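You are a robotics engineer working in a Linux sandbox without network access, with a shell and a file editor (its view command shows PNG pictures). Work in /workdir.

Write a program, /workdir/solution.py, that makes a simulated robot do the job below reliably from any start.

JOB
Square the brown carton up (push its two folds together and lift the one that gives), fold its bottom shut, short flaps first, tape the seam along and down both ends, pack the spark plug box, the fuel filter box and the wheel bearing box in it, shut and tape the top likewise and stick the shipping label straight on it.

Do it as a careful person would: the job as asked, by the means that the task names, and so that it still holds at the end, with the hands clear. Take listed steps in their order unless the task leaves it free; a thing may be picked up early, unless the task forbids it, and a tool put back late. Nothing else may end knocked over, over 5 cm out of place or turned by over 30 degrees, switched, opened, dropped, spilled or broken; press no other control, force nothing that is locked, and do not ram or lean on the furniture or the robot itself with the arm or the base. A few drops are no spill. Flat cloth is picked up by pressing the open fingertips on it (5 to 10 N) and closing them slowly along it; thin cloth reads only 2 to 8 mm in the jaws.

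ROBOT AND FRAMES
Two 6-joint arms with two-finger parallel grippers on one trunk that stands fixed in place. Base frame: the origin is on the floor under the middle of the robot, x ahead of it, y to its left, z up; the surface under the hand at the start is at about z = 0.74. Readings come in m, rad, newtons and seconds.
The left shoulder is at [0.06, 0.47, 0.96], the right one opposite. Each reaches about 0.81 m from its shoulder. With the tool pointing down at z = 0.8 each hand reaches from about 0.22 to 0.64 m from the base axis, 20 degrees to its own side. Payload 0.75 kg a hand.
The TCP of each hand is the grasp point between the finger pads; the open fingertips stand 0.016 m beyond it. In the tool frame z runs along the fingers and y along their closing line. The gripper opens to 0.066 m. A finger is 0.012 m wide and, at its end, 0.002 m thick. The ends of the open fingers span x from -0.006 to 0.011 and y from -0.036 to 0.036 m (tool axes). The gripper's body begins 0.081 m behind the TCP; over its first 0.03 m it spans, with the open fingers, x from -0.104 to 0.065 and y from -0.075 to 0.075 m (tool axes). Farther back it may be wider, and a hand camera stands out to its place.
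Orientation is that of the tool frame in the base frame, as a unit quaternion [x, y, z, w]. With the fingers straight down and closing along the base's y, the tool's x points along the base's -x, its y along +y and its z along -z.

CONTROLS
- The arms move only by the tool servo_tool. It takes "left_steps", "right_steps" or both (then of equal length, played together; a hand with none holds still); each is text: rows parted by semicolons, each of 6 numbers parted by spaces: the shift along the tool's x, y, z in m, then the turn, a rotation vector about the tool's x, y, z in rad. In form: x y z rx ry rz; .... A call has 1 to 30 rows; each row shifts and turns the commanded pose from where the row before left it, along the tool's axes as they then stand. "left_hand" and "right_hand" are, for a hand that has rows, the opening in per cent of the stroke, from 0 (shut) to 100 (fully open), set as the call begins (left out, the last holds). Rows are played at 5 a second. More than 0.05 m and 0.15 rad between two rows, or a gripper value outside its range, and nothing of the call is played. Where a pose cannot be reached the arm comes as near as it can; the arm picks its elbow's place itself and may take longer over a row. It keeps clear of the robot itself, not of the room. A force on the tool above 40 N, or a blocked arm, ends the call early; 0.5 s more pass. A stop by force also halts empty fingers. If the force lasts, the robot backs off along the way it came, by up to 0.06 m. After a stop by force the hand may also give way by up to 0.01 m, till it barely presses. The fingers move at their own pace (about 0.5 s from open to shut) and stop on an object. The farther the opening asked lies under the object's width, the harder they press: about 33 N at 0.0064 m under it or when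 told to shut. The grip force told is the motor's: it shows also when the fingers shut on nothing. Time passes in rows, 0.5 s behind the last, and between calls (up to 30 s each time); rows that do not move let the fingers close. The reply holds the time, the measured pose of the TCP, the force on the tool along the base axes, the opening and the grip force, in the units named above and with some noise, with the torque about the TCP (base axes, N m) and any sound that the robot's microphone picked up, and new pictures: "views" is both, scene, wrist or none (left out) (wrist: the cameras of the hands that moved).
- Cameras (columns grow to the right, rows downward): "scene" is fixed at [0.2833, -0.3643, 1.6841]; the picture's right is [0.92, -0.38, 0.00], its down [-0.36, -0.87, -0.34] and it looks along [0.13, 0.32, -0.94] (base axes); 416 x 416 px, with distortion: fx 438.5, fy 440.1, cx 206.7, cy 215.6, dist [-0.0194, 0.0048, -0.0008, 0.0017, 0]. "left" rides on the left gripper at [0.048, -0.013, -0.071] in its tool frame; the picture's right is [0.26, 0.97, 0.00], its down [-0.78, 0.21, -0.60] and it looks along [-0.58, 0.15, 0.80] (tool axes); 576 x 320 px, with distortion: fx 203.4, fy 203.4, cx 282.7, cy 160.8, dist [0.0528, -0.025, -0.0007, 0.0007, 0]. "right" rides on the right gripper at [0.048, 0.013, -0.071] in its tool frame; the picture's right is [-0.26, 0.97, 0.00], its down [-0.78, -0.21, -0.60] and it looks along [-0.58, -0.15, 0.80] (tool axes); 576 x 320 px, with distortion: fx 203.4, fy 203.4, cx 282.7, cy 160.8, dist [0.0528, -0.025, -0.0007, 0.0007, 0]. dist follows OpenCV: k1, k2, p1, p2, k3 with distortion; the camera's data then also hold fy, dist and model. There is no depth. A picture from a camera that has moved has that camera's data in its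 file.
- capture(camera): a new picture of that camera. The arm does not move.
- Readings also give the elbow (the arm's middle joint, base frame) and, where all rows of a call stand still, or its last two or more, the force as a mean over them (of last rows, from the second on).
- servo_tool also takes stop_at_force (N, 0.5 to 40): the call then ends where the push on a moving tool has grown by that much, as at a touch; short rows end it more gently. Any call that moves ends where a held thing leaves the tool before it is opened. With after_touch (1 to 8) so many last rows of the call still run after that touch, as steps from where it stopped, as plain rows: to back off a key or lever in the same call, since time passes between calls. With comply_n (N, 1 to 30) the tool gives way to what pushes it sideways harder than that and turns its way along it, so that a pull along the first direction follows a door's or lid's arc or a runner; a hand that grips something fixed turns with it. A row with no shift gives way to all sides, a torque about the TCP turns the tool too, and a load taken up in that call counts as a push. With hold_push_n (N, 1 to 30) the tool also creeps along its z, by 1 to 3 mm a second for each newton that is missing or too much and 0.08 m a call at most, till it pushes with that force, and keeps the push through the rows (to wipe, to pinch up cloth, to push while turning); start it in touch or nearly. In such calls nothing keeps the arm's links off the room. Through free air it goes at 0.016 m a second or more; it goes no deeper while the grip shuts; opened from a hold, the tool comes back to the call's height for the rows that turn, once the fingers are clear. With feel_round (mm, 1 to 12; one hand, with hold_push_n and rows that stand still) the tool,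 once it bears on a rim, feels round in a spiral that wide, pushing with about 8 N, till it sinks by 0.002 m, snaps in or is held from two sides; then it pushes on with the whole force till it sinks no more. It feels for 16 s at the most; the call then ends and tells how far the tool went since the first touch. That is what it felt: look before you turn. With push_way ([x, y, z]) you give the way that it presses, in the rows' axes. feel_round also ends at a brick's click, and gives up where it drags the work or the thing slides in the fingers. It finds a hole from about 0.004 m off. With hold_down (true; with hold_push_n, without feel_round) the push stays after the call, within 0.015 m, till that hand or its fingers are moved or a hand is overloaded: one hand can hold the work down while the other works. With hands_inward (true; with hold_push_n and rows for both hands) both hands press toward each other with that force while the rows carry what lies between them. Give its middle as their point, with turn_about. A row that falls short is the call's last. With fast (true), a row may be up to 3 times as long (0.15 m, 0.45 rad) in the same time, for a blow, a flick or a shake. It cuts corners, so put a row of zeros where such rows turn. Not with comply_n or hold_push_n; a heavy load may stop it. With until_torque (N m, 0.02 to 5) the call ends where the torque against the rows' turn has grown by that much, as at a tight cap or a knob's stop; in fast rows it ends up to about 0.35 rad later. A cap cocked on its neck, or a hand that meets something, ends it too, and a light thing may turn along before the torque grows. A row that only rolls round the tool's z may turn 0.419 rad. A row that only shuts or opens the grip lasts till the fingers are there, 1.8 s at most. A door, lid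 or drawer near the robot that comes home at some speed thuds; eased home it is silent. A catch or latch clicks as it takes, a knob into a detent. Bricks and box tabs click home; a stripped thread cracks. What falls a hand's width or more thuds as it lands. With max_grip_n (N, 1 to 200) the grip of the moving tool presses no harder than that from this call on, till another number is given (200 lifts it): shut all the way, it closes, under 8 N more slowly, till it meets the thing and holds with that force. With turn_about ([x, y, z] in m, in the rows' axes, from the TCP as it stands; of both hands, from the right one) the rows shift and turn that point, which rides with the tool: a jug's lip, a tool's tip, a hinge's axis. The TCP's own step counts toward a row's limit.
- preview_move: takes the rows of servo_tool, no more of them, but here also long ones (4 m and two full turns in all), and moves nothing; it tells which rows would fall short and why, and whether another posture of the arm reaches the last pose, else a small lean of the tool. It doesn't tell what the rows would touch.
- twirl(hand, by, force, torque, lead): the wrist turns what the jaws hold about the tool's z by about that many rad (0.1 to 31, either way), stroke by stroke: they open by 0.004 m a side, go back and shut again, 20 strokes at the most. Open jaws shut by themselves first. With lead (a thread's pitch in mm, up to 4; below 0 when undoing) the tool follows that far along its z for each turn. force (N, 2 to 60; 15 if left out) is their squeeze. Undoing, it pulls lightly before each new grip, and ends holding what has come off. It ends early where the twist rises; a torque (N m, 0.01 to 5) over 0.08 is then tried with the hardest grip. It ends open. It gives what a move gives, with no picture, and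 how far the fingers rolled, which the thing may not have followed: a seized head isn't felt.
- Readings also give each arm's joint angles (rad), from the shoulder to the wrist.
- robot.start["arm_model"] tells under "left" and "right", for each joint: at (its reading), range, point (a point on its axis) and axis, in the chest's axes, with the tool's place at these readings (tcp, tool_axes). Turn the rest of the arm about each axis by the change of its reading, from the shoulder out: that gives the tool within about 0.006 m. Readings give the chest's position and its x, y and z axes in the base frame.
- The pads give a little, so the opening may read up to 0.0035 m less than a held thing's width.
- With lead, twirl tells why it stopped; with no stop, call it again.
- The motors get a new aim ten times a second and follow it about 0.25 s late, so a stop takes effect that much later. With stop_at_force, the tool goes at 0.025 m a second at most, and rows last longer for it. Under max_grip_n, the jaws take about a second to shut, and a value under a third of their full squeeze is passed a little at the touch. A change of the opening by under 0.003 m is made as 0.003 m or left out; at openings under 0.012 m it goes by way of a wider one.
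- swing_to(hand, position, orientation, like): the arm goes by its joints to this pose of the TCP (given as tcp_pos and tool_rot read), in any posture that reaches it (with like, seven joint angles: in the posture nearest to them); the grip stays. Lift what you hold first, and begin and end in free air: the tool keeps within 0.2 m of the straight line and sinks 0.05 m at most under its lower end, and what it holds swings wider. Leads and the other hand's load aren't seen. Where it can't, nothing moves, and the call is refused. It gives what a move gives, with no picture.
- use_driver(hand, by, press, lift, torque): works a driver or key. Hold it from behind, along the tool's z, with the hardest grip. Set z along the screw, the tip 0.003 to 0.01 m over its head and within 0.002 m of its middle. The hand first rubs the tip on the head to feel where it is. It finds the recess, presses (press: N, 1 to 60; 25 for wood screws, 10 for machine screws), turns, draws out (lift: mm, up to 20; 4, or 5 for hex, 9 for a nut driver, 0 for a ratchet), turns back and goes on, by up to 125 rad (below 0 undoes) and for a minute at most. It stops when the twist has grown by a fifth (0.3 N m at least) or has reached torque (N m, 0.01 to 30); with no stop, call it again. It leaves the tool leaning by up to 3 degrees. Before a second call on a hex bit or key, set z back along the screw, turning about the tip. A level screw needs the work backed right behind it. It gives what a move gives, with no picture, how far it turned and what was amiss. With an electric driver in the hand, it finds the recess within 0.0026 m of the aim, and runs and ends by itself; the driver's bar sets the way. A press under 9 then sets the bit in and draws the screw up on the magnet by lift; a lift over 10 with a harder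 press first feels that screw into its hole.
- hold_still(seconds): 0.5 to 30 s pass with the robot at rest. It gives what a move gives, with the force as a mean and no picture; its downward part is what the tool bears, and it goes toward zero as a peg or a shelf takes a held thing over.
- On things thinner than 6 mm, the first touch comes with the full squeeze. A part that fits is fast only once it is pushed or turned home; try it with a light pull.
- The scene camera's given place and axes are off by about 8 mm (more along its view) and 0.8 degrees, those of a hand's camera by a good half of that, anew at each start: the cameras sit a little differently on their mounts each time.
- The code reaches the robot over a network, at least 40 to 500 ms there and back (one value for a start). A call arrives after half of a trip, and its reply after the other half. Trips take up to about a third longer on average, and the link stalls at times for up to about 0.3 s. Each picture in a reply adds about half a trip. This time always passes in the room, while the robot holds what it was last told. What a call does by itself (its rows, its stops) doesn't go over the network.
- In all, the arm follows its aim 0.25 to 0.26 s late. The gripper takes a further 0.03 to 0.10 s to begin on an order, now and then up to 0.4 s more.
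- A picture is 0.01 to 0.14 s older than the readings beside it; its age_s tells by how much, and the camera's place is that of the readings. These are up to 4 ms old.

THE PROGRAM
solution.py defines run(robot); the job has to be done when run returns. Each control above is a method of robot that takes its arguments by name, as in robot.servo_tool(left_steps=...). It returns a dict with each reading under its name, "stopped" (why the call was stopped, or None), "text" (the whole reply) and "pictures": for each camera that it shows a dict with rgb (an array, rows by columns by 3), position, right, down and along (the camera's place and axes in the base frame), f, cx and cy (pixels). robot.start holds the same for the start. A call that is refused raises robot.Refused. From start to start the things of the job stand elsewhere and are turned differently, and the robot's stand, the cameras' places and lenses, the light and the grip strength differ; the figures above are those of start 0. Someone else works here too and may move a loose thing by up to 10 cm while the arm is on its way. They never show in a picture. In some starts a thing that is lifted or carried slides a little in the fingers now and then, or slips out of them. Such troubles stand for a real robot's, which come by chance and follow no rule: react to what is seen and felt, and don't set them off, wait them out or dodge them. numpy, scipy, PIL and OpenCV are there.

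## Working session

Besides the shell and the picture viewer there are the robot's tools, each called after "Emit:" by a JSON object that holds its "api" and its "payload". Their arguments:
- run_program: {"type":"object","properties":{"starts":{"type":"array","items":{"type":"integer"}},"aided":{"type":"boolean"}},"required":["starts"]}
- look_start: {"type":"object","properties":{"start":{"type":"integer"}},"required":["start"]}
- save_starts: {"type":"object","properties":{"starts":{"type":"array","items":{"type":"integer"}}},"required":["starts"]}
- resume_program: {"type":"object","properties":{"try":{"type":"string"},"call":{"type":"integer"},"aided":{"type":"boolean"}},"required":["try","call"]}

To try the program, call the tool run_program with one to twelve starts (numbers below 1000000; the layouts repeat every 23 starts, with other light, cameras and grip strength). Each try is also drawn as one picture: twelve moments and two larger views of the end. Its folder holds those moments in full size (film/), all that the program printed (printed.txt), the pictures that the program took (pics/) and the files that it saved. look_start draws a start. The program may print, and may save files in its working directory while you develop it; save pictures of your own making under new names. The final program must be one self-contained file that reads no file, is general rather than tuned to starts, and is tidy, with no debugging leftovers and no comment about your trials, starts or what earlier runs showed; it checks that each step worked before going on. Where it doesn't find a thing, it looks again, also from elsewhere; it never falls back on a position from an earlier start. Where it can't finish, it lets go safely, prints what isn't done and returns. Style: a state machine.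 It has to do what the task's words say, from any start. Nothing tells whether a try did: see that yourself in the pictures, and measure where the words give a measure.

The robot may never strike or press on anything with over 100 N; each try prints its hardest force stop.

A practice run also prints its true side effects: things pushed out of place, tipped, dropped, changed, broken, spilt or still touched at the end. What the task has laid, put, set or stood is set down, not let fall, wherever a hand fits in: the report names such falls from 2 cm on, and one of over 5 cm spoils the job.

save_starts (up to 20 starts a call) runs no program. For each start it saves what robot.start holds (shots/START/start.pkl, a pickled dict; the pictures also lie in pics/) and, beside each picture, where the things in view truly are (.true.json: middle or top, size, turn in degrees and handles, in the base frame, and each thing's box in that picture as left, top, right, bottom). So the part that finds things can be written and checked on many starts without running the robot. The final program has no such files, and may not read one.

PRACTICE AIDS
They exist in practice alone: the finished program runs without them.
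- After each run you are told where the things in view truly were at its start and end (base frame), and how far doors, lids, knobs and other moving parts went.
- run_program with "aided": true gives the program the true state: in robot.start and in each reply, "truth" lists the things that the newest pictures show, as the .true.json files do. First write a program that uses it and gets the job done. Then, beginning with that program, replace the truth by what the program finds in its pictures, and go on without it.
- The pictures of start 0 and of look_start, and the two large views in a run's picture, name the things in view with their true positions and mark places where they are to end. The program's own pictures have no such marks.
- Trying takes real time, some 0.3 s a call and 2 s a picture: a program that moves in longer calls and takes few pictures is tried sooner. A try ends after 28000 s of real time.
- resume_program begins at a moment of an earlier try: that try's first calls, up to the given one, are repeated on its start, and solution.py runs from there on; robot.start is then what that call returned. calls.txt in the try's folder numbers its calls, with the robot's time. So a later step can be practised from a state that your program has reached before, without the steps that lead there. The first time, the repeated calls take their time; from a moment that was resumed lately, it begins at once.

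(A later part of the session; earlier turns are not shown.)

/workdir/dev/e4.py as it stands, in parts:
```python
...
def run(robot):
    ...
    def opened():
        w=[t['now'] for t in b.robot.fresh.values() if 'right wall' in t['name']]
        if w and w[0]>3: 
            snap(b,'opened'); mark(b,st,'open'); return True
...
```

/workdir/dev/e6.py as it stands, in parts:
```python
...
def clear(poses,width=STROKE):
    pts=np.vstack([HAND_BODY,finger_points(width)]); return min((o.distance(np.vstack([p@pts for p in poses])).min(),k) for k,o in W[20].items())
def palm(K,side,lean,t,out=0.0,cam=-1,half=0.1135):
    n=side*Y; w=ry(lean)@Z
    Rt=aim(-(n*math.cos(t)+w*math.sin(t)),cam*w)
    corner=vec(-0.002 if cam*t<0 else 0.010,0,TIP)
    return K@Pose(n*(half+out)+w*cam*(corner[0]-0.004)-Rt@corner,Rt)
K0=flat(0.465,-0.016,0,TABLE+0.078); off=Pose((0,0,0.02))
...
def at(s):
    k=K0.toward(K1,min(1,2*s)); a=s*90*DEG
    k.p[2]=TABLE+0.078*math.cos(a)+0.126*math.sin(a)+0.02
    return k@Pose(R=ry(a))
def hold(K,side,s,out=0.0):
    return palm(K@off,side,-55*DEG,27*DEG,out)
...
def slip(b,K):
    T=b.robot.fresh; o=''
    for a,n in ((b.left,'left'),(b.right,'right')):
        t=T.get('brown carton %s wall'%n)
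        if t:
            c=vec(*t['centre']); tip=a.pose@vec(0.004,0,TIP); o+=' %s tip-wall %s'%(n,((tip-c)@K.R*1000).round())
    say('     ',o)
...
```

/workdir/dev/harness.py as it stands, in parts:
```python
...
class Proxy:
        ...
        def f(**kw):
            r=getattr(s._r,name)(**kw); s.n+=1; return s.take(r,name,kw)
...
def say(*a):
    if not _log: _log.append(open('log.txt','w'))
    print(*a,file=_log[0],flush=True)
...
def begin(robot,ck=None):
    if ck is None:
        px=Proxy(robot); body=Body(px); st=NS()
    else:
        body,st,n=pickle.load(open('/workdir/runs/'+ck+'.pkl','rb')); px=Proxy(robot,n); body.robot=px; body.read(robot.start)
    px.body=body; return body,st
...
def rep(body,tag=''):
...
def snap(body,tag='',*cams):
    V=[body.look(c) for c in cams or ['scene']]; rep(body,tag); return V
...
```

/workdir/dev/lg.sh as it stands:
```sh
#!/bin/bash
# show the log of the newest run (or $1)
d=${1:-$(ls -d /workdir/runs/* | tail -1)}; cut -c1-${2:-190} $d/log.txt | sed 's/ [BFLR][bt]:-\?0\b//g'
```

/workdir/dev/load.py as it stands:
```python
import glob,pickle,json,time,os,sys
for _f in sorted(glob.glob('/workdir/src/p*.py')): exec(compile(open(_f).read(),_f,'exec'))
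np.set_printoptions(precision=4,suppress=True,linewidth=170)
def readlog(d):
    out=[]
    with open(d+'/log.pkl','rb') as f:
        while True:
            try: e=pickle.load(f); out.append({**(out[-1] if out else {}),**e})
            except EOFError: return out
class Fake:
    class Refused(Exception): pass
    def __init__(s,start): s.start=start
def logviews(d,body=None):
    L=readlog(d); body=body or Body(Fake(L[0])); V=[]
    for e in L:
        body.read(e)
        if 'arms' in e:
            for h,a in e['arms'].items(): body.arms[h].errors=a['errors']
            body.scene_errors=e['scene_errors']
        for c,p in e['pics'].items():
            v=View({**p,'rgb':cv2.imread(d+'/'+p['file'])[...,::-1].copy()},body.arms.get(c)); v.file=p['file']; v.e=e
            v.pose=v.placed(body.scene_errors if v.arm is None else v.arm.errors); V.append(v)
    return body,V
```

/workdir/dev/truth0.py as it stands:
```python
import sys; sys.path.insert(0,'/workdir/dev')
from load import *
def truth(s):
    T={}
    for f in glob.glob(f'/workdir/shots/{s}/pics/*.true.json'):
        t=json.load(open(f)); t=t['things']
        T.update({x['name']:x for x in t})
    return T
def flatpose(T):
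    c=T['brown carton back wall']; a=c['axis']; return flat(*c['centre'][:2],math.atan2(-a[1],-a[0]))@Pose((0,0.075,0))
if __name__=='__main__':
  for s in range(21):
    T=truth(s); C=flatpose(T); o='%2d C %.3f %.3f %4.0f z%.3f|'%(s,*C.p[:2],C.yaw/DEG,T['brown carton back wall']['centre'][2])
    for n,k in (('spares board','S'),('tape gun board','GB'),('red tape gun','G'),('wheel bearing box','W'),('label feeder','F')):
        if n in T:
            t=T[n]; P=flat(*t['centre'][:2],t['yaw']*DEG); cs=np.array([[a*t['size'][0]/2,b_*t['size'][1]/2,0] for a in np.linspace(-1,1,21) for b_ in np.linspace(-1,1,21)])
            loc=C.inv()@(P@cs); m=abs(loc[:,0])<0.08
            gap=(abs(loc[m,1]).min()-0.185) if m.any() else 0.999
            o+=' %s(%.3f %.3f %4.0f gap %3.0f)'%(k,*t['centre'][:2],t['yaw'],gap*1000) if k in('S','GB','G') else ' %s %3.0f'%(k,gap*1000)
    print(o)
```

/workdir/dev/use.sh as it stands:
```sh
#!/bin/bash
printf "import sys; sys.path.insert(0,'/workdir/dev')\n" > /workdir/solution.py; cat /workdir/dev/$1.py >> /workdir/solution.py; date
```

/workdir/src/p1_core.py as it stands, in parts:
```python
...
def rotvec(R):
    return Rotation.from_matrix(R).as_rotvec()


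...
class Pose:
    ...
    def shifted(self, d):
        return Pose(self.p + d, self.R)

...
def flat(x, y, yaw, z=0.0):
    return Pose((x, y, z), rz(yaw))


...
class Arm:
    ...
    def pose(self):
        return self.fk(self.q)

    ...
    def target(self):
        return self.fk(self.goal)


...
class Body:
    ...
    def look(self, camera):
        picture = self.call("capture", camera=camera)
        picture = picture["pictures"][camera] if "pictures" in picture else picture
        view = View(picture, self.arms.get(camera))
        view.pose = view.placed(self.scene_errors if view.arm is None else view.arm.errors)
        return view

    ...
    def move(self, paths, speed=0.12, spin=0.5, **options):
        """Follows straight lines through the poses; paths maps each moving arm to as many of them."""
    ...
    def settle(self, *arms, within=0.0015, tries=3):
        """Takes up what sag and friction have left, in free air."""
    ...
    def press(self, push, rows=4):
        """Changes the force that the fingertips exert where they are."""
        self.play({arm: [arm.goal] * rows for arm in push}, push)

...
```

View /workdir/start0/pics/000_scene.png

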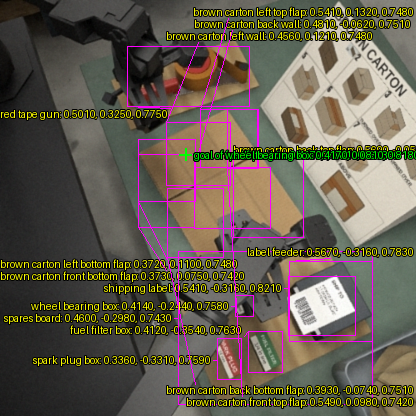

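```bash
cd /workdir && cat dev/e6.py && echo ------- && cat dev/e5.py && echo ------ && cat dev/e12.py && echo ----- && cat dev/world.py && ls runs | tail -30
```

```text
from harness import *
from world import W
def clear(poses,width=STROKE):
    pts=np.vstack([HAND_BODY,finger_points(width)]); return min((o.distance(np.vstack([p@pts for p in poses])).min(),k) for k,o in W[20].items())
def palm(K,side,lean,t,out=0.0,cam=-1,half=0.1135):
    n=side*Y; w=ry(lean)@Z
    Rt=aim(-(n*math.cos(t)+w*math.sin(t)),cam*w)
    corner=vec(-0.002 if cam*t<0 else 0.010,0,TIP)
    return K@Pose(n*(half+out)+w*cam*(corner[0]-0.004)-Rt@corner,Rt)
K0=flat(0.465,-0.016,0,TABLE+0.078); off=Pose((0,0,0.02))
K1=flat(0.42,0.02,0,TABLE+0.126)
def at(s):
    k=K0.toward(K1,min(1,2*s)); a=s*90*DEG
    k.p[2]=TABLE+0.078*math.cos(a)+0.126*math.sin(a)+0.02
    return k@Pose(R=ry(a))
def hold(K,side,s,out=0.0):
    return palm(K@off,side,-55*DEG,27*DEG,out)
def flap(K,side,a,r=0.055):
    a*=DEG; tilt=np.interp(a/DEG,[0,90,135],[45,20,10])*DEG
    Rt=aim(vec(0,-side*math.sin(tilt),-math.cos(tilt)),-side*Y)
    p=vec(0,side*0.11,0.0475)+r*vec(0,-side*math.sin(a),math.cos(a))+0.0035*vec(0,side*math.cos(a),math.sin(a))
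    return K@Pose(p-Rt@vec(0.010 if a<tilt else 0.004,0,TIP),Rt)
def slip(b,K):
    T=b.robot.fresh; o=''
    for a,n in ((b.left,'left'),(b.right,'right')):
        t=T.get('brown carton %s wall'%n)
        if t:
            c=vec(*t['centre']); tip=a.pose@vec(0.004,0,TIP); o+=' %s tip-wall %s'%(n,((tip-c)@K.R*1000).round())
    say('     ',o)
@guarded
def run(robot):
    b,st=begin(robot,'016_start20/sq'); L,R=b.left,b.right; P=(L,R); snap(b)
    b.sweep({a:REST for a in P})
    b.sweep({a:a.ik(hold(K0,a.side,0,0.02).shifted(0.15*Z),-1) for a in P}); rep(b,'flipped'); say(L.q,L.goal,R.q,R.goal)
    if max(abs(a.q-a.goal).max() for a in P)>0.1: return
    b.move({a:hold(K0,a.side,0,0.02) for a in P}); b.settle(L,R); rep(b,'beside')
    b.move({a:hold(K0,a.side,0) for a in P},speed=0.03); rep(b,'touch')
    b.press({a:-a.side*15*Y for a in P}); snap(b,'squeezed'); slip(b,K0); mark(b,st,'held')
    b.move({a:hold(at(0),a.side,0) for a in P},speed=0.04); rep(b,'lift'); slip(b,at(0))
    for s0 in np.arange(0,1,0.2):
        b.move({a:[hold(at(s),a.side,s) for s in s0+vec(0.1,0.2)] for a in P},speed=0.06,spin=0.4); rep(b,'s %.1f'%(s0+0.2)); slip(b,at(s0+0.2))
        if abs(b.left.pose.p-b.left.target.p).max()>0.012: return
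    snap(b,'turned')
    b.move({a:a.target.shifted(-0.02*Z) for a in P},speed=0.02); rep(b,'down')
    b.press({a:0*Z for a in P})
    b.move({a:a.target.shifted(0.03*a.side*Y) for a in P},speed=0.03); snap(b,'off')
    b.move({a:a.target.shifted(0.03*a.side*Y+0.17*Z) for a in P}); mark(b,st,'up')
-------
from harness import *
@guarded
def run(robot):
    b,st=begin(robot,'015_start20/a60'); L,R=b.left,b.right
    C=flat(0.467,0.027,0,TABLE)
    def fork(side,y,z,tilt):
        Rt=aim(vec(0,-side*math.sin(tilt),-math.cos(tilt)),side*Y)
        return C@Pose(vec(0,y,z+max(0,0.012*math.sin(tilt)-z))-Rt@vec(-0.002,0,TIP),Rt)
    def both(a,f,y0,tl,tr,out=0):
        a*=DEG; f*=DEG; s=math.sin(a/2)
        return {L:fork(1,y0+0.22*math.cos(f)+0.002*s+out,0.22*math.sin(f)+0.001,tl*DEG),
                R:fork(-1,y0-0.148*math.cos(a-f)-0.003*s-out,-0.001+0.15*math.sin(a-f),tr*DEG)}
    u=C.R[:,1]; last=vec(60,11,-0.0525,27,8)
    for F,*k in ((3,90,22,-0.09,36,8),(3,115,35,-0.11,44,12),(3,130,41,-0.12,50,16),(3,140,45,-0.13,54,20),(2,125,27,-0.135,56,16),(1,112,12,-0.14,58,12),(0.5,102,0,-0.14,58,8),(0,92,0,-0.14,58,8)):
        P=[both(*x) for x in np.linspace(last,k,4)[1:]]; last=k
        b.move({L:[p[L] for p in P],R:[p[R] for p in P]},speed=0.06,push={L:-F*u,R:F*u}); rep(b,'a %d %d'%tuple(k[:2]))
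        if k[0] in (140,102): snap(b,''); mark(b,st,'a%d'%k[0])
    b.move({L:L.target.shifted(0.02*u+0.02*Z),R:R.target.shifted(-0.06*u)},speed=0.04); snap(b,'off')
    b.move({L:L.target.shifted(0.03*u+0.12*Z),R:R.target.shifted(0.08*Z)})
    b.call('hold_still',seconds=5); snap(b,'later'); mark(b,st,'sq')
------
from harness import *
@guarded
def run(robot):
    b,st=begin(robot,'007_start20/cal'); L,R=b.left,b.right
    P=tip_at(vec(0.44,0.05,0.7535),aim(vec(0,-0.5,-1),-Y))
    b.sweep({L:L.ik(P.shifted(0.08*Z))}); b.move({L:P},speed=0.05); b.press({L:-22*Z}); snap(b)
    for t in (-45,-20,0,15,28,40):
        t*=DEG; Rt=aim(vec(0,math.sin(abs(t)),-math.cos(t)),Y*(1 if t>=0 else -1))
        corner=vec(-0.004 if t>0 else 0.010,0,TIP)
        at=lambda x,z: Pose(vec(x,-0.095,z)-Rt@corner,Rt)
        b.sweep({R:R.ik(at(0.44,0.80))}); res=[]
        for N,z in ((0,0.762),(12,0.7535)):
            b.move({R:at(0.44,z)},speed=0.05); b.press({R:-N*Z}); E=[]
            for x in (0.465,0.43):
                b.move({R:at(x,z)},speed=0.02); E.append((R.pose.p-R.target.p)*1000); c=b.robot.fresh['brown carton']
            res.append('N%d lag %.1f z %.1f C%s'%(N,(E[1][0]-E[0][0])/2,(E[0][2]+E[1][2])/2,c['centre'][:2]))
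            b.press({R:0*Z})
        b.move({R:at(0.44,0.82)}); say('t %.0f'%(t/DEG),res)
-----
from load import *
from truth0 import truth,flatpose
def obstacles(S,G):
    """S: spares board frame (x along .35), G: gun centre frame"""
    return dict(feeder=Block(S@flat(0.094,-0.02,0),0.142,0.12,0.082),red=Block(S@flat(-0.125,-0.03,0),0.026,0.088,0.032),green=Block(S@flat(-0.05,-0.055,0),0.036,0.07,0.04),
      blue=Block(S@flat(-0.045,0.055,0),0.048,0.048,0.03),handle=Block(G@flat(-0.089,-0.017,0),0.13,0.022,0.053),roll=Block(G@flat(0.035,0.01,0),0.106,0.106,0.064),roller=Block(G@flat(0.12,-0.035,0),0.07,0.056,0.063),
      table=Block(flat(0.6,0,0),0.7,1.6,0.0),leaflet=Block(flat(0.8,-0.03,0),0.2,0.44,0.265))
def worlds():
    out={}
    for s in range(21):
        T=truth(s)
        if 'spares board' not in T: continue
        t=T['spares board']; S=flat(*t['centre'][:2],(t['yaw']+90)*DEG)
        g=T.get('red tape gun'); G=flat(*g['centre'][:2],g['yaw']*DEG) if g else flat(0.45,0.325,0)
        out[s]=obstacles(S,G)
    return out
W=worlds()
def check(arm,poses,width=STROKE,skip=(),tag='',wrist=1):
    pts=np.vstack([HAND_BODY,finger_points(width)]); P=np.vstack([p@pts for p in poses]); o={}
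    for s,w in W.items():
        for k,b in w.items():
            if k in skip: continue
            d=b.distance(P).min()
            if d<o.get(k,(0.02,))[0]: o[k]=(round(d,3),s)
    Q=[arm.ik(p,wrist) for p in poses]; room=min(arm.room(p,wrist) for p in poses)
    if any(q is None for q in Q): print(tag,arm.name,'UNREACHABLE',[i for i,q in enumerate(Q) if q is None]); return
    Q=np.array(Q)/DEG
    print(tag,arm.name,'room %.0f jump %.0f'%(room/DEG,abs(np.diff(Q,axis=0)).max() if len(Q)>1 else 0),Q.min(0).round(),Q.max(0).round(),{k:(float(v[0]),v[1]) for k,v in o.items()})
LA,RA=Arm('left'),Arm('right')
006_start20
006_start21
007_start20
007_start21
008_start20
009_start20
010_start20
011_start20
012_start20
013_start20
014_start20
015_start20
016_start20
017_start20
018_start20
019_start20
020_start20
021_start20
022_start20
023_start20
024_start20
025_start20
026_start20
027_start20
028_start20
029_start20
030_start20
031_start20
032_start20
033_start20
```

```bash
cd /workdir && dev/lg.sh runs/033_start20 220 && ls runs/033_start20 runs/033_start20/film && cat shots/20/pics/*scene.true.json | head -c 6000
```

```text
98  l e[-1, 1, 1] F[5, -2, -4] w66 r e[1, -1, 4] F[2, 2, -4] w66 |  Bw:100 Lw:80 Rw:80 C[0.465, -0.003, 0.742] y-91 t0
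100 flipped l e[0, -1, 3] F[-8, 4, 3] w66 r e[1, 0, 0] F[-6, -2, 1] w66 |  Bw:100 Lw:80 Rw:80 C[0.465, -0.003, 0.742] y-91 t0
[ 0.449  0.211  2.046 -1.124 -0.782 -0.148] [ 0.4461  0.2163  2.0484 -1.1233 -0.7877 -0.1567] [ 0.368  0.204  2.075 -1.258 -0.82  -0.14 ] [ 0.3703  0.2026  2.0773 -1.2552 -0.8163 -0.1435]
104 beside l e[-1, -1, 0] F[7, -4, -8] w66 r e[-1, 1, 0] F[6, 3, -8] w66 |  Bw:100 Lw:80 Rw:80 C[0.465, -0.003, 0.742] y-91 t0
105 touch l e[3, 3, -1] F[-8, 8, 6] w66 r e[3, -2, 0] F[-6, -6, 5] w66 |  Bw:98 Lw:82 Rw:82 C[0.467, -0.005, 0.742] y-91 t0
107 squeezed l e[1, -1, -1] F[-3, 18, 5] w66 r e[1, 2, 0] F[-6, -19, 6] w66 |  Bw:90 Lw:90 Rw:90 C[0.465, -0.018, 0.742] y-90 t0
       left tip-wall [-0.  5. 18.] right tip-wall [ 2. -1. 20.]
MARK held call 107 t 161.2 wall 16
108 lift l e[-2, -2, -4] F[8, 11, -10] w66 r e[-1, 1, -3] F[8, -11, -9] w66 |  Bw:90 Lw:90 Rw:90 C[0.462, -0.018, 0.759] y-90 t0
       left tip-wall [-1.  4. 19.] right tip-wall [ 2. -1. 20.]
109 s 0.2 l e[-12, -15, 2] F[-2, 2, -7] w66 r e[-11, 15, 2] F[-1, -3, -7] w66 |  Bw:120 Fb:1 Ft:1 Lw:60 Rw:60 C[0.432, 0.01, 0.784] y-83 t22
       left tip-wall [-5. -6. 79.] right tip-wall [-1. -2. -8.]
runs/033_start20:
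calls.txt
film
film.png
held.pkl
log.pkl
log.txt
p0097_scene.png
p0098_scene.png
p0107_scene.png
pics
printed.txt
solution.py

runs/033_start20/film:
00_142s.png
01_142s.png
02_142s.png
03_142s.png
04_143s.png
05_143s.png
06_153s.png
07_153s.png
08_161s.png
09_161s.png
10_165s.png
11_165s.png
{"time_s": 0.0, "things": [{"name": "brown carton", "centre": [0.465, 0.105, 0.742], "size": [0.22, 0.101, 0.004], "yaw": -90.0, "tilt": 0, "foot_top_z": [0.74, 0.743], "box": [136, 316, 193, 327]}, {"name": "spark plug box", "centre": [0.355, -0.325, 0.759], "size": [0.088, 0.026, 0.026], "yaw": -90.0, "tilt": 0, "foot_top_z": [0.746, 0.772], "box": [249, 154, 258, 176]}, {"name": "brown carton inside", "top": [0.42, 0.105, 0.818], "size": [0.208, 0.138], "yaw": -90.0}, {"name": "fuel filter box", "centre": [0.43, -0.35, 0.763], "size": [0.07, 0.036, 0.034], "yaw": -90.0, "tilt": 0, "foot_top_z": [0.746, 0.78], "box": [218, 144, 232, 167]}, {"name": "wheel bearing box", "centre": [0.435, -0.24, 0.758], "size": [0.048, 0.048, 0.024], "yaw": -90.0, "tilt": 0, "foot_top_z": [0.746, 0.77], "box": [208, 169, 228, 187]}, {"name": "shipping label", "centre": [0.56, -0.315, 0.821], "size": [0.076, 0.114, 0.0], "yaw": -90.0, "tilt": 0, "foot_top_z": [0.82, 0.822], "box": [154, 130, 201, 148]}, {"name": "spares board", "centre": [0.48, -0.295, 0.743], "size": [0.22, 0.35, 0.006], "yaw": -90.0, "tilt": 0, "foot_top_z": [0.74, 0.746], "box": [133, 148, 270, 200]}, {"name": "label feeder", "centre": [0.586, -0.315, 0.783], "size": [0.12, 0.118, 0.075], "yaw": -90.0, "tilt": 0, "foot_top_z": [0.746, 0.821], "box": [142, 127, 193, 175]}, {"name": "brown carton left bottom flap", "centre": [0.38, 0.14, 0.748], "handles": [[0.35, 0.116, 0.749]], "moves": "turns", "axis": [0.0, -1.0, 0.03], "pivot":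 [0.418, 0.14, 0.748], "now": 0.0, "shut_open": [90.0, 0.0], "box": [190, 263, 241, 330]}, {"name": "brown carton front bottom flap", "centre": [0.376, 0.105, 0.742], "handles": [[0.346, 0.141, 0.742]], "moves": "turns", "axis": [0.0, 1.0, 0.0], "pivot": [0.414, 0.105, 0.742], "now": 0.0, "shut_open": [90.0, 0.0], "box": [193, 251, 246, 332]}, {"name": "brown carton left wall", "centre": [0.465, 0.14, 0.748], "moves": "turns", "axis": [-1.0, 0.0, 0.0], "pivot": [0.465, 0.065, 0.749], "now": 2.0, "shut_open": [90.0, 0.0], "box": [138, 257, 204, 326]}, {"name": "brown carton back bottom flap", "centre": [0.376, -0.045, 0.751], "handles": [[0.346, -0.081, 0.751]], "moves": "turns", "axis": [0.0, -1.0, 0.0], "pivot": [0.414, -0.045, 0.751], "now": 0.0, "shut_open": [90.0, 0.0], "box": [207, 201, 252, 267]}, {"name": "brown carton back wall", "centre": [0.465, -0.045, 0.751], "moves": "turns", "axis": [-1.0, 0.0, 0.0], "pivot": [0.465, -0.155, 0.749], "now": 178.0, "shut_open": [90.0, 0.0], "box": [158, 195, 222, 263]}, {"name": "brown carton right bottom flap", "centre": [0.38, -0.08, 0.744], "handles": [[0.35, -0.056, 0.744]], "moves": "turns", "axis": [0.0, 1.0, -0.03], "pivot": [0.418, -0.08, 0.744], "now": -0.0, "shut_open": [90.0, 0.0]}, {"name": "brown carton left top flap", "centre": [0.55, 0.14, 0.748], "handles": [[0.58, 0.14, 0.748]], "moves": "turns", "axis": [0.0, 1.0, -0.03], "pivot": [0.512, 0.14, 0.748], "now": 0.0, "shut_open": [90.0, 0.0], "box": [99, 253, 160, 316]}, {"name": "brown carton front top flap", "centre": [0.554, 0.105, 0.742], "handles": [[0.584, 0.105, 0.742]], "moves": "turns", "axis": [0.0, -1.0, 0.0], "pivot": [0.516, 0.105, 0.742], "now": 0.0, "shut_open": [90.0, 0.0], "box": [98, 252, 158, 317]}]}
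```

```bash
cd /workdir && cat >> dev/harness.py <<'EOF'
def cpose(b):
    """true pose of the carton from its walls: x from right wall to left wall, z along the tube (toward the top flaps)"""
    T=b.robot.fresh; g=lambda n:T.get('brown carton '+n)
    return {n:vec(*t['centre']) for n in ('left wall','right wall','back wall') for t in [g(n)] if t},{n:vec(*t['axis']) for n in ('left wall','right wall','back wall') for t in [g(n)] if t}
EOF
cat > dev/e13.py <<'EOF'
from harness import *
from e6 import hold,at,slip,K0
@guarded
def run(robot):
    b,st=begin(robot,'033_start20/held'); L,R=b.left,b.right; P=(L,R); snap(b)
    b.move({a:hold(at(0),a.side,0) for a in P},speed=0.04); rep(b,'lift'); slip(b,at(0))
    for s in np.arange(0.02,1,0.02):
        b.move({a:hold(at(s),a.side,s) for a in P},speed=0.02,spin=0.1)
        c,ax=cpose(b); K=at(s); o=''
        for a,n in ((L,'left wall'),(R,'right wall')):
            tip=a.pose@vec(0.004,0,TIP); o+=' %s e%s F%s rel%s rot%s'%(n[0],((a.pose.p-a.target.p)@K.R*1000).round(),(a.force@K.R).round(),((tip-c[n])@K.R*1000).round(),(rotvec(a.pose.R@a.target.R.T)@K.R/DEG).round(1))
        say('%.0f'%(s*90),o,(ax['left wall']@K.R).round(2),b.robot.fresh['brown carton left wall']['now'])
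        if abs(b.left.pose.p-b.left.target.p).max()>0.012: break
    snap(b,'end','scene','left','right')
EOF
dev/use.sh e13
```

```text
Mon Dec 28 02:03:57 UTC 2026
```

Emit:
{"api": "resume_program", "payload": {"try": "033_start20", "call": 107, "aided": true}}

```text
start 20: the program ran to its end; ended at 171 s after 11 calls; force stops 0; side effects: pk carton right is still touched; pk carton left is still touched; picture: runs/034_start20/film.png
truly, at the start (base frame, m): brown carton middle [0.465, 0.105, 0.742], turned -90.0 degrees; spark plug box middle [0.355, -0.325, 0.759], turned -90.0 degrees; brown carton inside top [0.42, 0.105, 0.818], turned -90.0 degrees; fuel filter box middle [0.43, -0.35, 0.763], turned -90.0 degrees; wheel bearing box middle [0.435, -0.24, 0.758], turned -90.0 degrees; shipping label middle [0.56, -0.315, 0.821], turned -90.0 degrees; spares board middle [0.48, -0.295, 0.743], turned -90.0 degrees; label feeder middle [0.586, -0.315, 0.783], turned -90.0 degrees; brown carton left bottom flap middle [0.38, 0.14, 0.748], turned to 0.0 degrees (shut 90.0, open 0.0); brown carton front bottom flap middle [0.376, 0.105, 0.742], turned to 0.0 degrees (shut 90.0, open 0.0); brown carton left wall middle [0.465, 0.14, 0.748], turned to 2.0 degrees (shut 90.0, open 0.0); brown carton back bottom flap middle [0.376, -0.045, 0.751], turned to 0.0 degrees (shut 90.0, open 0.0); brown carton back wall middle [0.465, -0.045, 0.751], turned to 178.0 degrees (shut 90.0, open 0.0); brown carton right bottom flap middle [0.38, -0.08, 0.744], turned to -0.0 degrees (shut 90.0, open 0.0); brown carton left top flap middle [0.55, 0.14, 0.748], turned to 0.0 degrees (shut 90.0, open 0.0); brown carton front top flap middle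 [0.554, 0.105, 0.742], turned to 0.0 degrees (shut 90.0, open 0.0)
truly, at the end (base frame, m): brown carton middle [0.445, 0.005, 0.782], turned -82.0 degrees; brown carton right wall middle [0.461, -0.106, 0.899], turned to 61.4 degrees (shut 90.0, open 0.0); brown carton right bottom flap middle [0.376, -0.118, 0.899], turned to -0.0 degrees (shut 90.0, open 0.0); brown carton left wall middle [0.431, 0.1, 0.818], turned to 61.4 degrees (shut 90.0, open 0.0); brown carton left top flap middle [0.515, 0.112, 0.818], turned to 0.0 degrees (shut 90.0, open 0.0); brown carton right top flap middle [0.545, -0.094, 0.899], turned to -0.0 degrees (shut 90.0, open 0.0); brown carton left bottom flap middle [0.347, 0.088, 0.818], turned to 0.0 degrees (shut 90.0, open 0.0); brown carton back wall middle [0.447, -0.011, 0.935], turned to 118.6 degrees (shut 90.0, open 0.0); brown carton back bottom flap middle [0.359, -0.024, 0.935], turned to 0.0 degrees (shut 90.0, open 0.0); brown carton back top flap middle [0.535, 0.002, 0.935], turned to 0.1 degrees (shut 90.0, open 0.0); brown carton front top flap middle [0.532, 0.018, 0.783], turned to 0.8 degrees (shut 90.0, open 0.0); brown carton front bottom flap middle [0.357, -0.008, 0.782], turned to 0.0 degrees (shut 90.0, open 0.0); spares board middle [0.48, -0.295, 0.743], turned -90.0 degrees; red tape gun middle [0.479, 0.34, 0.775], turned 0.0 degrees; tape gun board middle [0.48, 0.34, 0.743], turned -90.0 degrees; carton leaflet middle [0.785, -0.03, 0.873], turned -90.0 degrees
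truly, parts that move: brown carton left bottom flap turns from 90 (shut) to 0 (open) degrees: 0 at the start, 0 to 0 on the way, 0 at the end; brown carton front bottom flap turns from 90 (shut) to 0 (open) degrees: 0 at the start, 0 to 0 on the way, 0 at the end; brown carton left wall turns from 90 (shut) to 0 (open) degrees: 2 at the start, 2 to 89.8 on the way, 61.4 at the end; brown carton back bottom flap turns from 90 (shut) to 0 (open) degrees: 0 at the start, 0 to 0 on the way, 0 at the end; brown carton back wall turns from 90 (shut) to 0 (open) degrees: 178 at the start, 90.2 to 178 on the way, 118.6 at the end; brown carton right bottom flap turns from 90 (shut) to 0 (open) degrees: -0 at the start, -0 to -0 on the way, -0 at the end; brown carton left top flap turns from 90 (shut) to 0 (open) degrees: 0 at the start, 0 to 0 on the way, 0 at the end; brown carton front top flap turns from 90 (shut) to 0 (open) degrees: 0 at the start, 0 to 0.8 on the way, 0.8 at the end
```

```bash
cd /workdir && dev/lg.sh "" 240
```

```text
108  l e[0, -2, -1] F[-4, 20, 6] w66 r e[1, 2, 0] F[-6, -20, 6] w66 |  Bw:90 Lw:90 Rw:90 C[0.465, -0.018, 0.742] y-90 t0
109 lift l e[-2, -2, -5] F[8, 12, -10] w66 r e[-2, 1, -2] F[7, -12, -8] w66 |  Bw:90 Lw:90 Rw:90 C[0.461, -0.018, 0.758] y-90 t1
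       left tip-wall [-1.  5. 18.] right tip-wall [ 2. -1. 20.]
2  l e[-3. -3. -6.] F[ 7. 11. -7.] rel[-1.  5. 18.] rot[ 0.6  0.6 -0.3] r e[-2.  0. -3.] F[  4. -15.  -8.] rel[ 2. -1. 20.] rot[-0.1  0.8  0.1] [-1.    0.    0.02] 89.6
4  l e[-4. -3. -6.] F[ 7.  9. -9.] rel[-0.  5. 17.] rot[ 0.5  0.4 -0.8] r e[-0. -0. -2.] F[  1. -15.  -7.] rel[ 2. -2. 20.] rot[-0.1  0.5 -0.5] [-1.    0.    0.01] 88.6
5  l e[-2. -3. -5.] F[ 9. 10. -8.] rel[-0.  5. 18.] rot[ 0.5  0.1 -0.3] r e[-0.  1. -2.] F[ -1. -17.  -8.] rel[ 2. -0. 20.] rot[-0.   0.4 -0.1] [-1.    0.    0.01] 88.9
7  l e[-5. -5. -2.] F[ 6.  8. -6.] rel[16. -0. 56.] rot[ 0.7 -0.6 -1.2] r e[-2.  6.  5.] F[ -0. -14.  -5.] rel[ 0. -2. 19.] rot[ 0.2 -0.8  0.5] [-0.98 -0.11 -0.12] 72.8
9  l e[-7. -7. -3.] F[ 5.  7. -6.] rel[10. -1. 59.] rot[ 0.7 -0.7 -1.7] r e[-2.  6.  6.] F[  1. -13.  -4.] rel[ 0. -3. 18.] rot[ 0.5 -0.8  0.7] [-0.98 -0.11 -0.15] 71.3
11  l e[-12. -12.  -2.] F[ 3.  1. -6.] rel[ 2. -4. 64.] rot[ 0.4 -0.1 -2.3] r e[-11.  15.   1.] F[ 1. -3. -8.] rel[-12.  -3. -18.] rot[ 0.  -0.2  2.4] [-0.97 -0.14 -0.19] 61.5
118 end l e[-12, -12, 0] F[2, 1, -6] w66 r e[-11, 15, 3] F[-1, -3, -8] w66 |  Bw:118 Ft:1 Lw:62 Rw:62 C[0.445, 0.005, 0.782] y-82 t22
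```

```bash
cd /workdir && cat > dev/e13.py <<'EOF'
from harness import *
from e6 import hold,at,slip,K0
def show(b,K,tag):
    c,ax=cpose(b); o=''
    for a,n in ((b.left,'left wall'),(b.right,'right wall')):
        tip=a.pose@vec(0.004,0,TIP); o+=' %s e%s F%s rel%s'%(n[0],((a.pose.p-a.target.p)@K.R*1000).round(),(a.force@K.R).round(),((tip-c[n])@K.R*1000).round())
    say(tag,'t%.1f'%b.robot.clock,o,(ax['left wall']@K.R).round(2),b.robot.fresh['brown carton left wall']['now'])
@guarded
def run(robot):
    b,st=begin(robot,'033_start20/held'); L,R=b.left,b.right; P=(L,R); snap(b)
    for h in np.arange(0.02,0.121,0.02):
        K=K0.shifted(h*Z)
        b.move({a:hold(K,a.side,0) for a in P},speed=0.03); show(b,K,'h %.2f'%h)
        if abs(b.left.pose.p-b.left.target.p).max()>0.012: return
    for s in np.arange(2,91,4):
        K=K0.shifted(0.12*Z)@Pose(R=ry(s*DEG))
        b.move({a:hold(K,a.side,0) for a in P},speed=0.02,spin=0.1); show(b,K,'a %d'%s)
        if abs(b.left.pose.p-b.left.target.p).max()>0.012: break
    snap(b,'end','scene','left','right')
EOF
dev/use.sh e13
```

```text
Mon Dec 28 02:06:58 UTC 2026
```

Emit:
{"api": "resume_program", "payload": {"try": "033_start20", "call": 107, "aided": true}}

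```text
start 20: the program ran to its end; ended at 177 s after 13 calls; force stops 0; side effects: none; picture: runs/035_start20/film.png
truly, at the start (base frame, m): brown carton middle [0.465, 0.105, 0.742], turned -90.0 degrees; spark plug box middle [0.355, -0.325, 0.759], turned -90.0 degrees; brown carton inside top [0.42, 0.105, 0.818], turned -90.0 degrees; fuel filter box middle [0.43, -0.35, 0.763], turned -90.0 degrees; wheel bearing box middle [0.435, -0.24, 0.758], turned -90.0 degrees; shipping label middle [0.56, -0.315, 0.821], turned -90.0 degrees; spares board middle [0.48, -0.295, 0.743], turned -90.0 degrees; label feeder middle [0.586, -0.315, 0.783], turned -90.0 degrees; brown carton left bottom flap middle [0.38, 0.14, 0.748], turned to 0.0 degrees (shut 90.0, open 0.0); brown carton front bottom flap middle [0.376, 0.105, 0.742], turned to 0.0 degrees (shut 90.0, open 0.0); brown carton left wall middle [0.465, 0.14, 0.748], turned to 2.0 degrees (shut 90.0, open 0.0); brown carton back bottom flap middle [0.376, -0.045, 0.751], turned to 0.0 degrees (shut 90.0, open 0.0); brown carton back wall middle [0.465, -0.045, 0.751], turned to 178.0 degrees (shut 90.0, open 0.0); brown carton right bottom flap middle [0.38, -0.08, 0.744], turned to -0.0 degrees (shut 90.0, open 0.0); brown carton left top flap middle [0.55, 0.14, 0.748], turned to 0.0 degrees (shut 90.0, open 0.0); brown carton front top flap middle [0.554, 0.105, 0.742], turned to 0.0 degrees (shut 90.0, open 0.0)
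truly, at the end (base frame, m): brown carton middle [0.421, 0.017, 0.742], turned -79.0 degrees; shipping label middle [0.56, -0.315, 0.821], turned -90.0 degrees; brown carton back wall middle [0.428, -0.02, 0.891], turned to 104.7 degrees (shut 90.0, open 0.0); brown carton back top flap middle [0.515, -0.003, 0.891], turned to 0.1 degrees (shut 90.0, open 0.0); brown carton right wall middle [0.445, -0.111, 0.816], turned to 75.3 degrees (shut 90.0, open 0.0); brown carton left wall middle [0.404, 0.109, 0.817], turned to 75.3 degrees (shut 90.0, open 0.0); brown carton left top flap middle [0.487, 0.124, 0.817], turned to -0.0 degrees (shut 90.0, open 0.0); brown carton back bottom flap middle [0.341, -0.036, 0.89], turned to 0.2 degrees (shut 90.0, open 0.0); brown carton right top flap middle [0.529, -0.095, 0.816], turned to 0.0 degrees (shut 90.0, open 0.0); brown carton right bottom flap middle [0.362, -0.127, 0.816], turned to 0.0 degrees (shut 90.0, open 0.0); brown carton left bottom flap middle [0.32, 0.093, 0.817], turned to -0.0 degrees (shut 90.0, open 0.0); brown carton front top flap middle [0.508, 0.034, 0.743], turned to 1.2 degrees (shut 90.0, open 0.0); brown carton front bottom flap middle [0.334, 0.001, 0.742], turned to 0.5 degrees (shut 90.0, open 0.0); spares board middle [0.48, -0.295, 0.743], turned -90.0 degrees; label feeder middle [0.586, -0.315, 0.783], turned -90.0 degrees; red tape gun middle [0.479, 0.34, 0.775], turned 0.0 degrees
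truly, parts that move: brown carton left bottom flap turns from 90 (shut) to 0 (open) degrees: 0 at the start, 0 to 0 on the way, -0 at the end; brown carton front bottom flap turns from 90 (shut) to 0 (open) degrees: 0 at the start, 0 to 0.5 on the way, 0.5 at the end; brown carton left wall turns from 90 (shut) to 0 (open) degrees: 2 at the start, 2 to 89.8 on the way, 75.3 at the end; brown carton back bottom flap turns from 90 (shut) to 0 (open) degrees: 0 at the start, 0 to 0.2 on the way, 0.2 at the end; brown carton back wall turns from 90 (shut) to 0 (open) degrees: 178 at the start, 90.2 to 178 on the way, 104.7 at the end; brown carton right bottom flap turns from 90 (shut) to 0 (open) degrees: -0 at the start, -0 to -0 on the way, 0 at the end; brown carton left top flap turns from 90 (shut) to 0 (open) degrees: 0 at the start, 0 to 0 on the way, -0 at the end; brown carton front top flap turns from 90 (shut) to 0 (open) degrees: 0 at the start, 0 to 1.2 on the way, 1.2 at the end
```

```bash
cd /workdir && dev/lg.sh "" 240
```

```text
108  l e[0, -2, -1] F[-4, 20, 6] w66 r e[1, 2, 0] F[-6, -20, 6] w66 |  Bw:90 Lw:90 Rw:90 C[0.465, -0.018, 0.742] y-90 t0
h 0.02 t163.5  l e[-2. -2. -4.] F[  8.  12. -10.] rel[-1.  5. 19.] r e[-1.  1. -3.] F[  8. -12.  -9.] rel[ 2.  0. 21.] [-1.    0.01  0.01] 89.4
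h 0.04 t165.0  l e[-2. -2. -5.] F[ 9. 10. -8.] rel[-0.  5. 18.] r e[-2.  1. -2.] F[  8. -12.  -8.] rel[ 2. -1. 20.] [-1.    0.01  0.01] 89.4
h 0.06 t166.7  l e[-3. -2. -4.] F[ 8. 10. -8.] rel[-0.  5. 18.] r e[-2.  2. -1.] F[  8. -11.  -7.] rel[ 2. -1. 20.] [-1.    0.01  0.01] 89.4
h 0.08 t168.2  l e[-3. -3. -4.] F[ 7. 10. -8.] rel[-0.  5. 18.] r e[-2.  1. -2.] F[  4. -12.  -7.] rel[ 2. -0. 19.] [-1.    0.01  0.01] 89.7
h 0.10 t169.7  l e[-3. -2. -6.] F[-2. 17. -8.] rel[-1.  5. 18.] r e[-2.  2. -1.] F[ -1. -16.  -7.] rel[ 2. -1. 20.] [-1.    0.01  0.02] 88.9
h 0.12 t171.3  l e[-1. -2. -5.] F[-2. 17. -8.] rel[ 0.  4. 18.] r e[-1.  2. -0.] F[ -1. -16.  -7.] rel[ 2. -0. 20.] [-1.    0.01  0.01] 88.9
a 2 t172.4  l e[-2. -2. -5.] F[-2. 16. -8.] rel[-0.  4. 19.] r e[-1.  2.  1.] F[ -1. -16.  -7.] rel[ 3. -0. 20.] [-1.    0.01  0.01] 88.9
a 6 t174.0  l e[-1. -2. -3.] F[-3. 16. -7.] rel[ 1.  5. 19.] r e[-0.  1.  1.] F[ -1. -17.  -6.] rel[ 3. -1. 20.] [-1.    0.    0.01] 88.8
a 10 t175.6  l e[-12. -15.  -0.] F[-4.  2. -4.] rel[ 26. -24. 150.] r e[-11.  15.   3.] F[-3. -1. -2.] rel[-14.  -6. 148.] [-0.97 -0.18 -0.17] 75.3
120 end l e[-12, -15, 2] F[-5, 2, -3] w66 r e[-11, 15, 5] F[-3, -1, -1] w66 |  Bw:105 Ft:1 Lw:75 Rw:75 C[0.421, 0.017, 0.742] y-79 t0
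```

```bash
cd /workdir && cat > dev/e13.py <<'EOF'
from harness import *
from e6 import palm,clear
def where(b):
    b.look('scene'); T=b.robot.fresh; t=T['brown carton']; 
    c=vec(*t['centre']); return flat(c[0],c[1],(t['yaw']+90)*DEG,TABLE+0.078)
def rel(b,K):
    c,ax=cpose(b); return [((a.pose@vec(0.004,0,TIP)-c[n])@K.R*1000).round() for a,n in ((b.left,'left wall'),(b.right,'right wall'))]
def trial(b,name,t,F,motion,steps,lean=-55,dz=0.02):
    P=(b.left,b.right); K=where(b)
    h=lambda K,a,out=0: palm(K@Pose((0,0,dz)),a.side,lean*DEG,t*DEG,out)
    K=K@Pose((0,0.008,0))
    c=clear([h(K,a,o) for a in P for o in (0,0.03)]); say(name,'t',t,'F',F,'clear',c,K.p,K.yaw/DEG)
    if c[0]<0.008: return
    b.move({a:h(K,a,0.03).shifted(0.02*Z) for a in P}); b.move({a:h(K,a,0.03) for a in P}); b.settle(*P)
    b.move({a:h(K,a) for a in P},speed=0.03); b.press({a:-a.side*F*K.R[:,1] for a in P})
    K1=flat(0.45,0.02,0,TABLE+0.078+0.04)
    b.move({a:h(K.shifted(0.02*Z),a) for a in P},speed=0.04); b.move({a:h(K1,a) for a in P},speed=0.04,push={a:-a.side*F*Y for a in P}); b.look('scene'); r0=rel(b,K1); say('   held',r0)
    o=''
    for s in steps:
        ks={a:motion(K1,a,s) for a in P}
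        b.move({a:h(ks[a],a) for a in P},speed=0.02,spin=0.15); r=rel(b,ks[b.left]); d=[np.hypot(*(x-y)[[0,2]]) for x,y in zip(r,r0)]
        o+=' %g:%.0f/%.0f(%.0f)'%(s,*d,b.robot.fresh['brown carton left wall']['now'])
        if max(d)>12: break
    say('   ',o)
    b.move({a:h(K1.shifted(-0.035*Z),a) for a in P},speed=0.04); b.press({a:0*Z for a in P})
    b.move({a:h(K1.shifted(-0.02*Z),a,0.035) for a in P},speed=0.05)
shear=lambda K,a,s: K.shifted(a.side*s*0.0005*Z)
yaw=lambda K,a,s: K.shifted(a.side*s*0.0005*X)
pitch=lambda K,a,s: K.shifted(abs(s)*0.0012*Z)@Pose(R=ry(s*DEG))
twist=lambda K,a,s: K@Pose(R=ry(a.side*s*DEG/2))
@guarded
def run(robot):
    b,st=begin(robot,'033_start20/held'); L,R=b.left,b.right; P=(L,R)
    b.press({a:0*Z for a in P}); b.move({a:a.target.shifted(0.03*a.side*Y) for a in P},speed=0.05)
    trial(b,'shear',27,15,shear,[-8,-16,-24,-32,-45,-60])
    trial(b,'twist',27,15,twist,[2,4,6,9,0,-3,-6,-9])
    trial(b,'pitch-',27,15,pitch,[-3,-6,-9,-12,-16,-20])
    trial(b,'yaw',27,15,yaw,[5,10,15,20,0,-10,-20])
    trial(b,'pitch+',12,15,pitch,[3,6,9,12,16,20])
    trial(b,'shear',12,15,shear,[-8,-16,-24,-32,-45,-60])
    snap(b,'end')
EOF
dev/use.sh e13
```

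```text
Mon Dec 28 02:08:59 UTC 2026
```

Emit:
{"api": "resume_program", "payload": {"try": "033_start20", "call": 107, "aided": true}}

```text
start 20: the program ran to its end; ended at 187 s after 25 calls; force stops 0; side effects: none; picture: runs/036_start20/film.png
truly, at the start (base frame, m): brown carton middle [0.465, 0.105, 0.742], turned -90.0 degrees; spark plug box middle [0.355, -0.325, 0.759], turned -90.0 degrees; brown carton inside top [0.42, 0.105, 0.818], turned -90.0 degrees; fuel filter box middle [0.43, -0.35, 0.763], turned -90.0 degrees; wheel bearing box middle [0.435, -0.24, 0.758], turned -90.0 degrees; shipping label middle [0.56, -0.315, 0.821], turned -90.0 degrees; spares board middle [0.48, -0.295, 0.743], turned -90.0 degrees; label feeder middle [0.586, -0.315, 0.783], turned -90.0 degrees; brown carton left bottom flap middle [0.38, 0.14, 0.748], turned to 0.0 degrees (shut 90.0, open 0.0); brown carton front bottom flap middle [0.376, 0.105, 0.742], turned to 0.0 degrees (shut 90.0, open 0.0); brown carton left wall middle [0.465, 0.14, 0.748], turned to 2.0 degrees (shut 90.0, open 0.0); brown carton back bottom flap middle [0.376, -0.045, 0.751], turned to 0.0 degrees (shut 90.0, open 0.0); brown carton back wall middle [0.465, -0.045, 0.751], turned to 178.0 degrees (shut 90.0, open 0.0); brown carton right bottom flap middle [0.38, -0.08, 0.744], turned to -0.0 degrees (shut 90.0, open 0.0); brown carton left top flap middle [0.55, 0.14, 0.748], turned to 0.0 degrees (shut 90.0, open 0.0); brown carton front top flap middle [0.554, 0.105, 0.742], turned to 0.0 degrees (shut 90.0, open 0.0)
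truly, at the end (base frame, m): brown carton middle [0.449, 0.02, 0.742], turned -90.0 degrees; spark plug box middle [0.355, -0.325, 0.759], turned -90.0 degrees; brown carton inside top [0.405, 0.02, 0.818], turned -90.0 degrees; fuel filter box middle [0.43, -0.35, 0.763], turned -90.0 degrees; shipping label middle [0.56, -0.315, 0.821], turned -90.0 degrees; brown carton right wall middle [0.449, -0.103, 0.818], turned to 81.0 degrees (shut 90.0, open 0.0); brown carton left wall middle [0.45, 0.12, 0.818], turned to 81.0 degrees (shut 90.0, open 0.0); brown carton right bottom flap middle [0.364, -0.103, 0.817], turned to -0.0 degrees (shut 90.0, open 0.0); brown carton left bottom flap middle [0.365, 0.12, 0.818], turned to 0.0 degrees (shut 90.0, open 0.0); brown carton right top flap middle [0.534, -0.104, 0.817], turned to -0.0 degrees (shut 90.0, open 0.0); brown carton left top flap middle [0.535, 0.12, 0.818], turned to 0.0 degrees (shut 90.0, open 0.0); brown carton back wall middle [0.449, -0.003, 0.894], turned to 99.0 degrees (shut 90.0, open 0.0); brown carton back bottom flap middle [0.361, -0.003, 0.894], turned to 0.0 degrees (shut 90.0, open 0.0); brown carton back top flap middle [0.538, -0.003, 0.894], turned to 0.0 degrees (shut 90.0, open 0.0); red tape gun middle [0.479, 0.34, 0.775], turned 0.0 degrees; spares board middle [0.48, -0.295, 0.743], turned -90.0 degrees
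truly, parts that move: brown carton left bottom flap turns from 90 (shut) to 0 (open) degrees: 0 at the start, 0 to 0 on the way, 0 at the end; brown carton front bottom flap turns from 90 (shut) to 0 (open) degrees: 0 at the start, 0 to 0 on the way, 0 at the end; brown carton left wall turns from 90 (shut) to 0 (open) degrees: 2 at the start, 2 to 89.8 on the way, 81 at the end; brown carton back bottom flap turns from 90 (shut) to 0 (open) degrees: 0 at the start, 0 to 0 on the way, 0 at the end; brown carton back wall turns from 90 (shut) to 0 (open) degrees: 178 at the start, 90.2 to 178 on the way, 99 at the end; brown carton right bottom flap turns from 90 (shut) to 0 (open) degrees: -0 at the start, -0 to -0 on the way, -0 at the end; brown carton left top flap turns from 90 (shut) to 0 (open) degrees: 0 at the start, 0 to 0 on the way, 0 at the end; brown carton front top flap turns from 90 (shut) to 0 (open) degrees: 0 at the start, 0 to 0 on the way, 0 at the end
```

```bash
cd /workdir && dev/lg.sh "" 240
```

```text
shear t 27 F 15 clear (np.float64(0.017901371043253306), 'blue') [ 0.465 -0.01   0.818] 0.0
   held [array([ 1.,  3., 19.]), array([-0., -2., 19.])]
     -8:0/0(87) -16:0/0(84) -24:0/0(82) -32:0/1(79) -45:1/1(76) -60:1/1(73)
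twist t 27 F 15 clear (np.float64(0.0038277257232943733), 'handle') [0.449 0.028 0.818] 0.0
pitch- t 27 F 15 clear (np.float64(0.0038277257232943733), 'handle') [0.449 0.028 0.818] 0.0
yaw t 27 F 15 clear (np.float64(0.0038277257232943733), 'handle') [0.449 0.028 0.818] 0.0
pitch+ t 12 F 15 clear (np.float64(-0.00690581727175555), 'roll') [0.449 0.028 0.818] 0.0
shear t 12 F 15 clear (np.float64(-0.00690581727175555), 'roll') [0.449 0.028 0.818] 0.0
132 end l e[-1, -1, -1] F[7, -4, -8] w66 r e[-1, 0, -1] F[6, 5, -6] w66 |  Bw:99 Lw:81 Rw:81 C[0.449, 0.02, 0.742] y-90 t0
```

```bash
cd /workdir && sed -i 's/K1=flat(0.45,0.02,0/K1=flat(0.43,-0.012,0/; s/if c\[0\]<0.008/if c[0]<0.003/' dev/e13.py && sed -i "/trial(b,'shear'/d; s/trial(b,'pitch+',12/trial(b,'pitch+',20/" dev/e13.py && dev/use.sh e13
```

```text
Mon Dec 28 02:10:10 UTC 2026
```

Emit:
{"api": "resume_program", "payload": {"try": "033_start20", "call": 107, "aided": true}}

```text
start 20: the program ran to its end; ended at 256 s after 80 calls; force stops 0; side effects: none; picture: runs/037_start20/film.png
truly, at the start (base frame, m): brown carton middle [0.465, 0.105, 0.742], turned -90.0 degrees; spark plug box middle [0.355, -0.325, 0.759], turned -90.0 degrees; brown carton inside top [0.42, 0.105, 0.818], turned -90.0 degrees; fuel filter box middle [0.43, -0.35, 0.763], turned -90.0 degrees; wheel bearing box middle [0.435, -0.24, 0.758], turned -90.0 degrees; shipping label middle [0.56, -0.315, 0.821], turned -90.0 degrees; spares board middle [0.48, -0.295, 0.743], turned -90.0 degrees; label feeder middle [0.586, -0.315, 0.783], turned -90.0 degrees; brown carton left bottom flap middle [0.38, 0.14, 0.748], turned to 0.0 degrees (shut 90.0, open 0.0); brown carton front bottom flap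 middle [0.376, 0.105, 0.742], turned to 0.0 degrees (shut 90.0, open 0.0); brown carton left wall middle [0.465, 0.14, 0.748], turned to 2.0 degrees (shut 90.0, open 0.0); brown carton back bottom flap middle [0.376, -0.045, 0.751], turned to 0.0 degrees (shut 90.0, open 0.0); brown carton back wall middle [0.465, -0.045, 0.751], turned to 178.0 degrees (shut 90.0, open 0.0); brown carton right bottom flap middle [0.38, -0.08, 0.744], turned to -0.0 degrees (shut 90.0, open 0.0); brown carton left top flap middle [0.55, 0.14, 0.748], turned to 0.0 degrees (shut 90.0, open 0.0); brown carton front top flap middle [0.554, 0.105, 0.742], turned to 0.0 degrees (shut 90.0, open 0.0)
truly, at the end (base frame, m): brown carton middle [0.425, -0.012, 0.742], turned -89.0 degrees; fuel filter box middle [0.43, -0.35, 0.763], turned -90.0 degrees; shipping label middle [0.56, -0.315, 0.821], turned -90.0 degrees; brown carton right wall middle [0.428, -0.135, 0.818], turned to 81.0 degrees (shut 90.0, open 0.0); brown carton left wall middle [0.423, 0.089, 0.818], turned to 81.0 degrees (shut 90.0, open 0.0); brown carton right bottom flap middle [0.343, -0.137, 0.817], turned to -0.0 degrees (shut 90.0, open 0.0); brown carton right top flap middle [0.513, -0.133, 0.817], turned to -0.0 degrees (shut 90.0, open 0.0); brown carton left bottom flap middle [0.338, 0.087, 0.818], turned to 0.0 degrees (shut 90.0, open 0.0); brown carton left top flap middle [0.508, 0.09, 0.818], turned to 0.0 degrees (shut 90.0, open 0.0); brown carton back wall middle [0.426, -0.035, 0.894], turned to 99.0 degrees (shut 90.0, open 0.0); brown carton back bottom flap middle [0.337, -0.037, 0.894], turned to 0.0 degrees (shut 90.0, open 0.0); brown carton back top flap middle [0.515, -0.033, 0.894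], turned to 0.0 degrees (shut 90.0, open 0.0); spares board middle [0.48, -0.295, 0.743], turned -90.0 degrees; brown carton front bottom flap middle [0.337, -0.013, 0.742], turned to 0.2 degrees (shut 90.0, open 0.0); brown carton front top flap middle [0.514, -0.01, 0.742], turned to 0.3 degrees (shut 90.0, open 0.0); red tape gun middle [0.479, 0.34, 0.775], turned 0.0 degrees
truly, parts that move: brown carton left bottom flap turns from 90 (shut) to 0 (open) degrees: 0 at the start, 0 to 0 on the way, 0 at the end; brown carton front bottom flap turns from 90 (shut) to 0 (open) degrees: 0 at the start, 0 to 0.2 on the way, 0.2 at the end; brown carton left wall turns from 90 (shut) to 0 (open) degrees: 2 at the start, 2 to 92.7 on the way, 81 at the end; brown carton back bottom flap turns from 90 (shut) to 0 (open) degrees: 0 at the start, 0 to 0 on the way, 0 at the end; brown carton back wall turns from 90 (shut) to 0 (open) degrees: 178 at the start, 87.4 to 178 on the way, 99 at the end; brown carton right bottom flap turns from 90 (shut) to 0 (open) degrees: -0 at the start, -0 to -0 on the way, -0 at the end; brown carton left top flap turns from 90 (shut) to 0 (open) degrees: 0 at the start, 0 to 0 on the way, 0 at the end; brown carton front top flap turns from 90 (shut) to 0 (open) degrees: 0 at the start, 0 to 0.3 on the way, 0.3 at the end
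```

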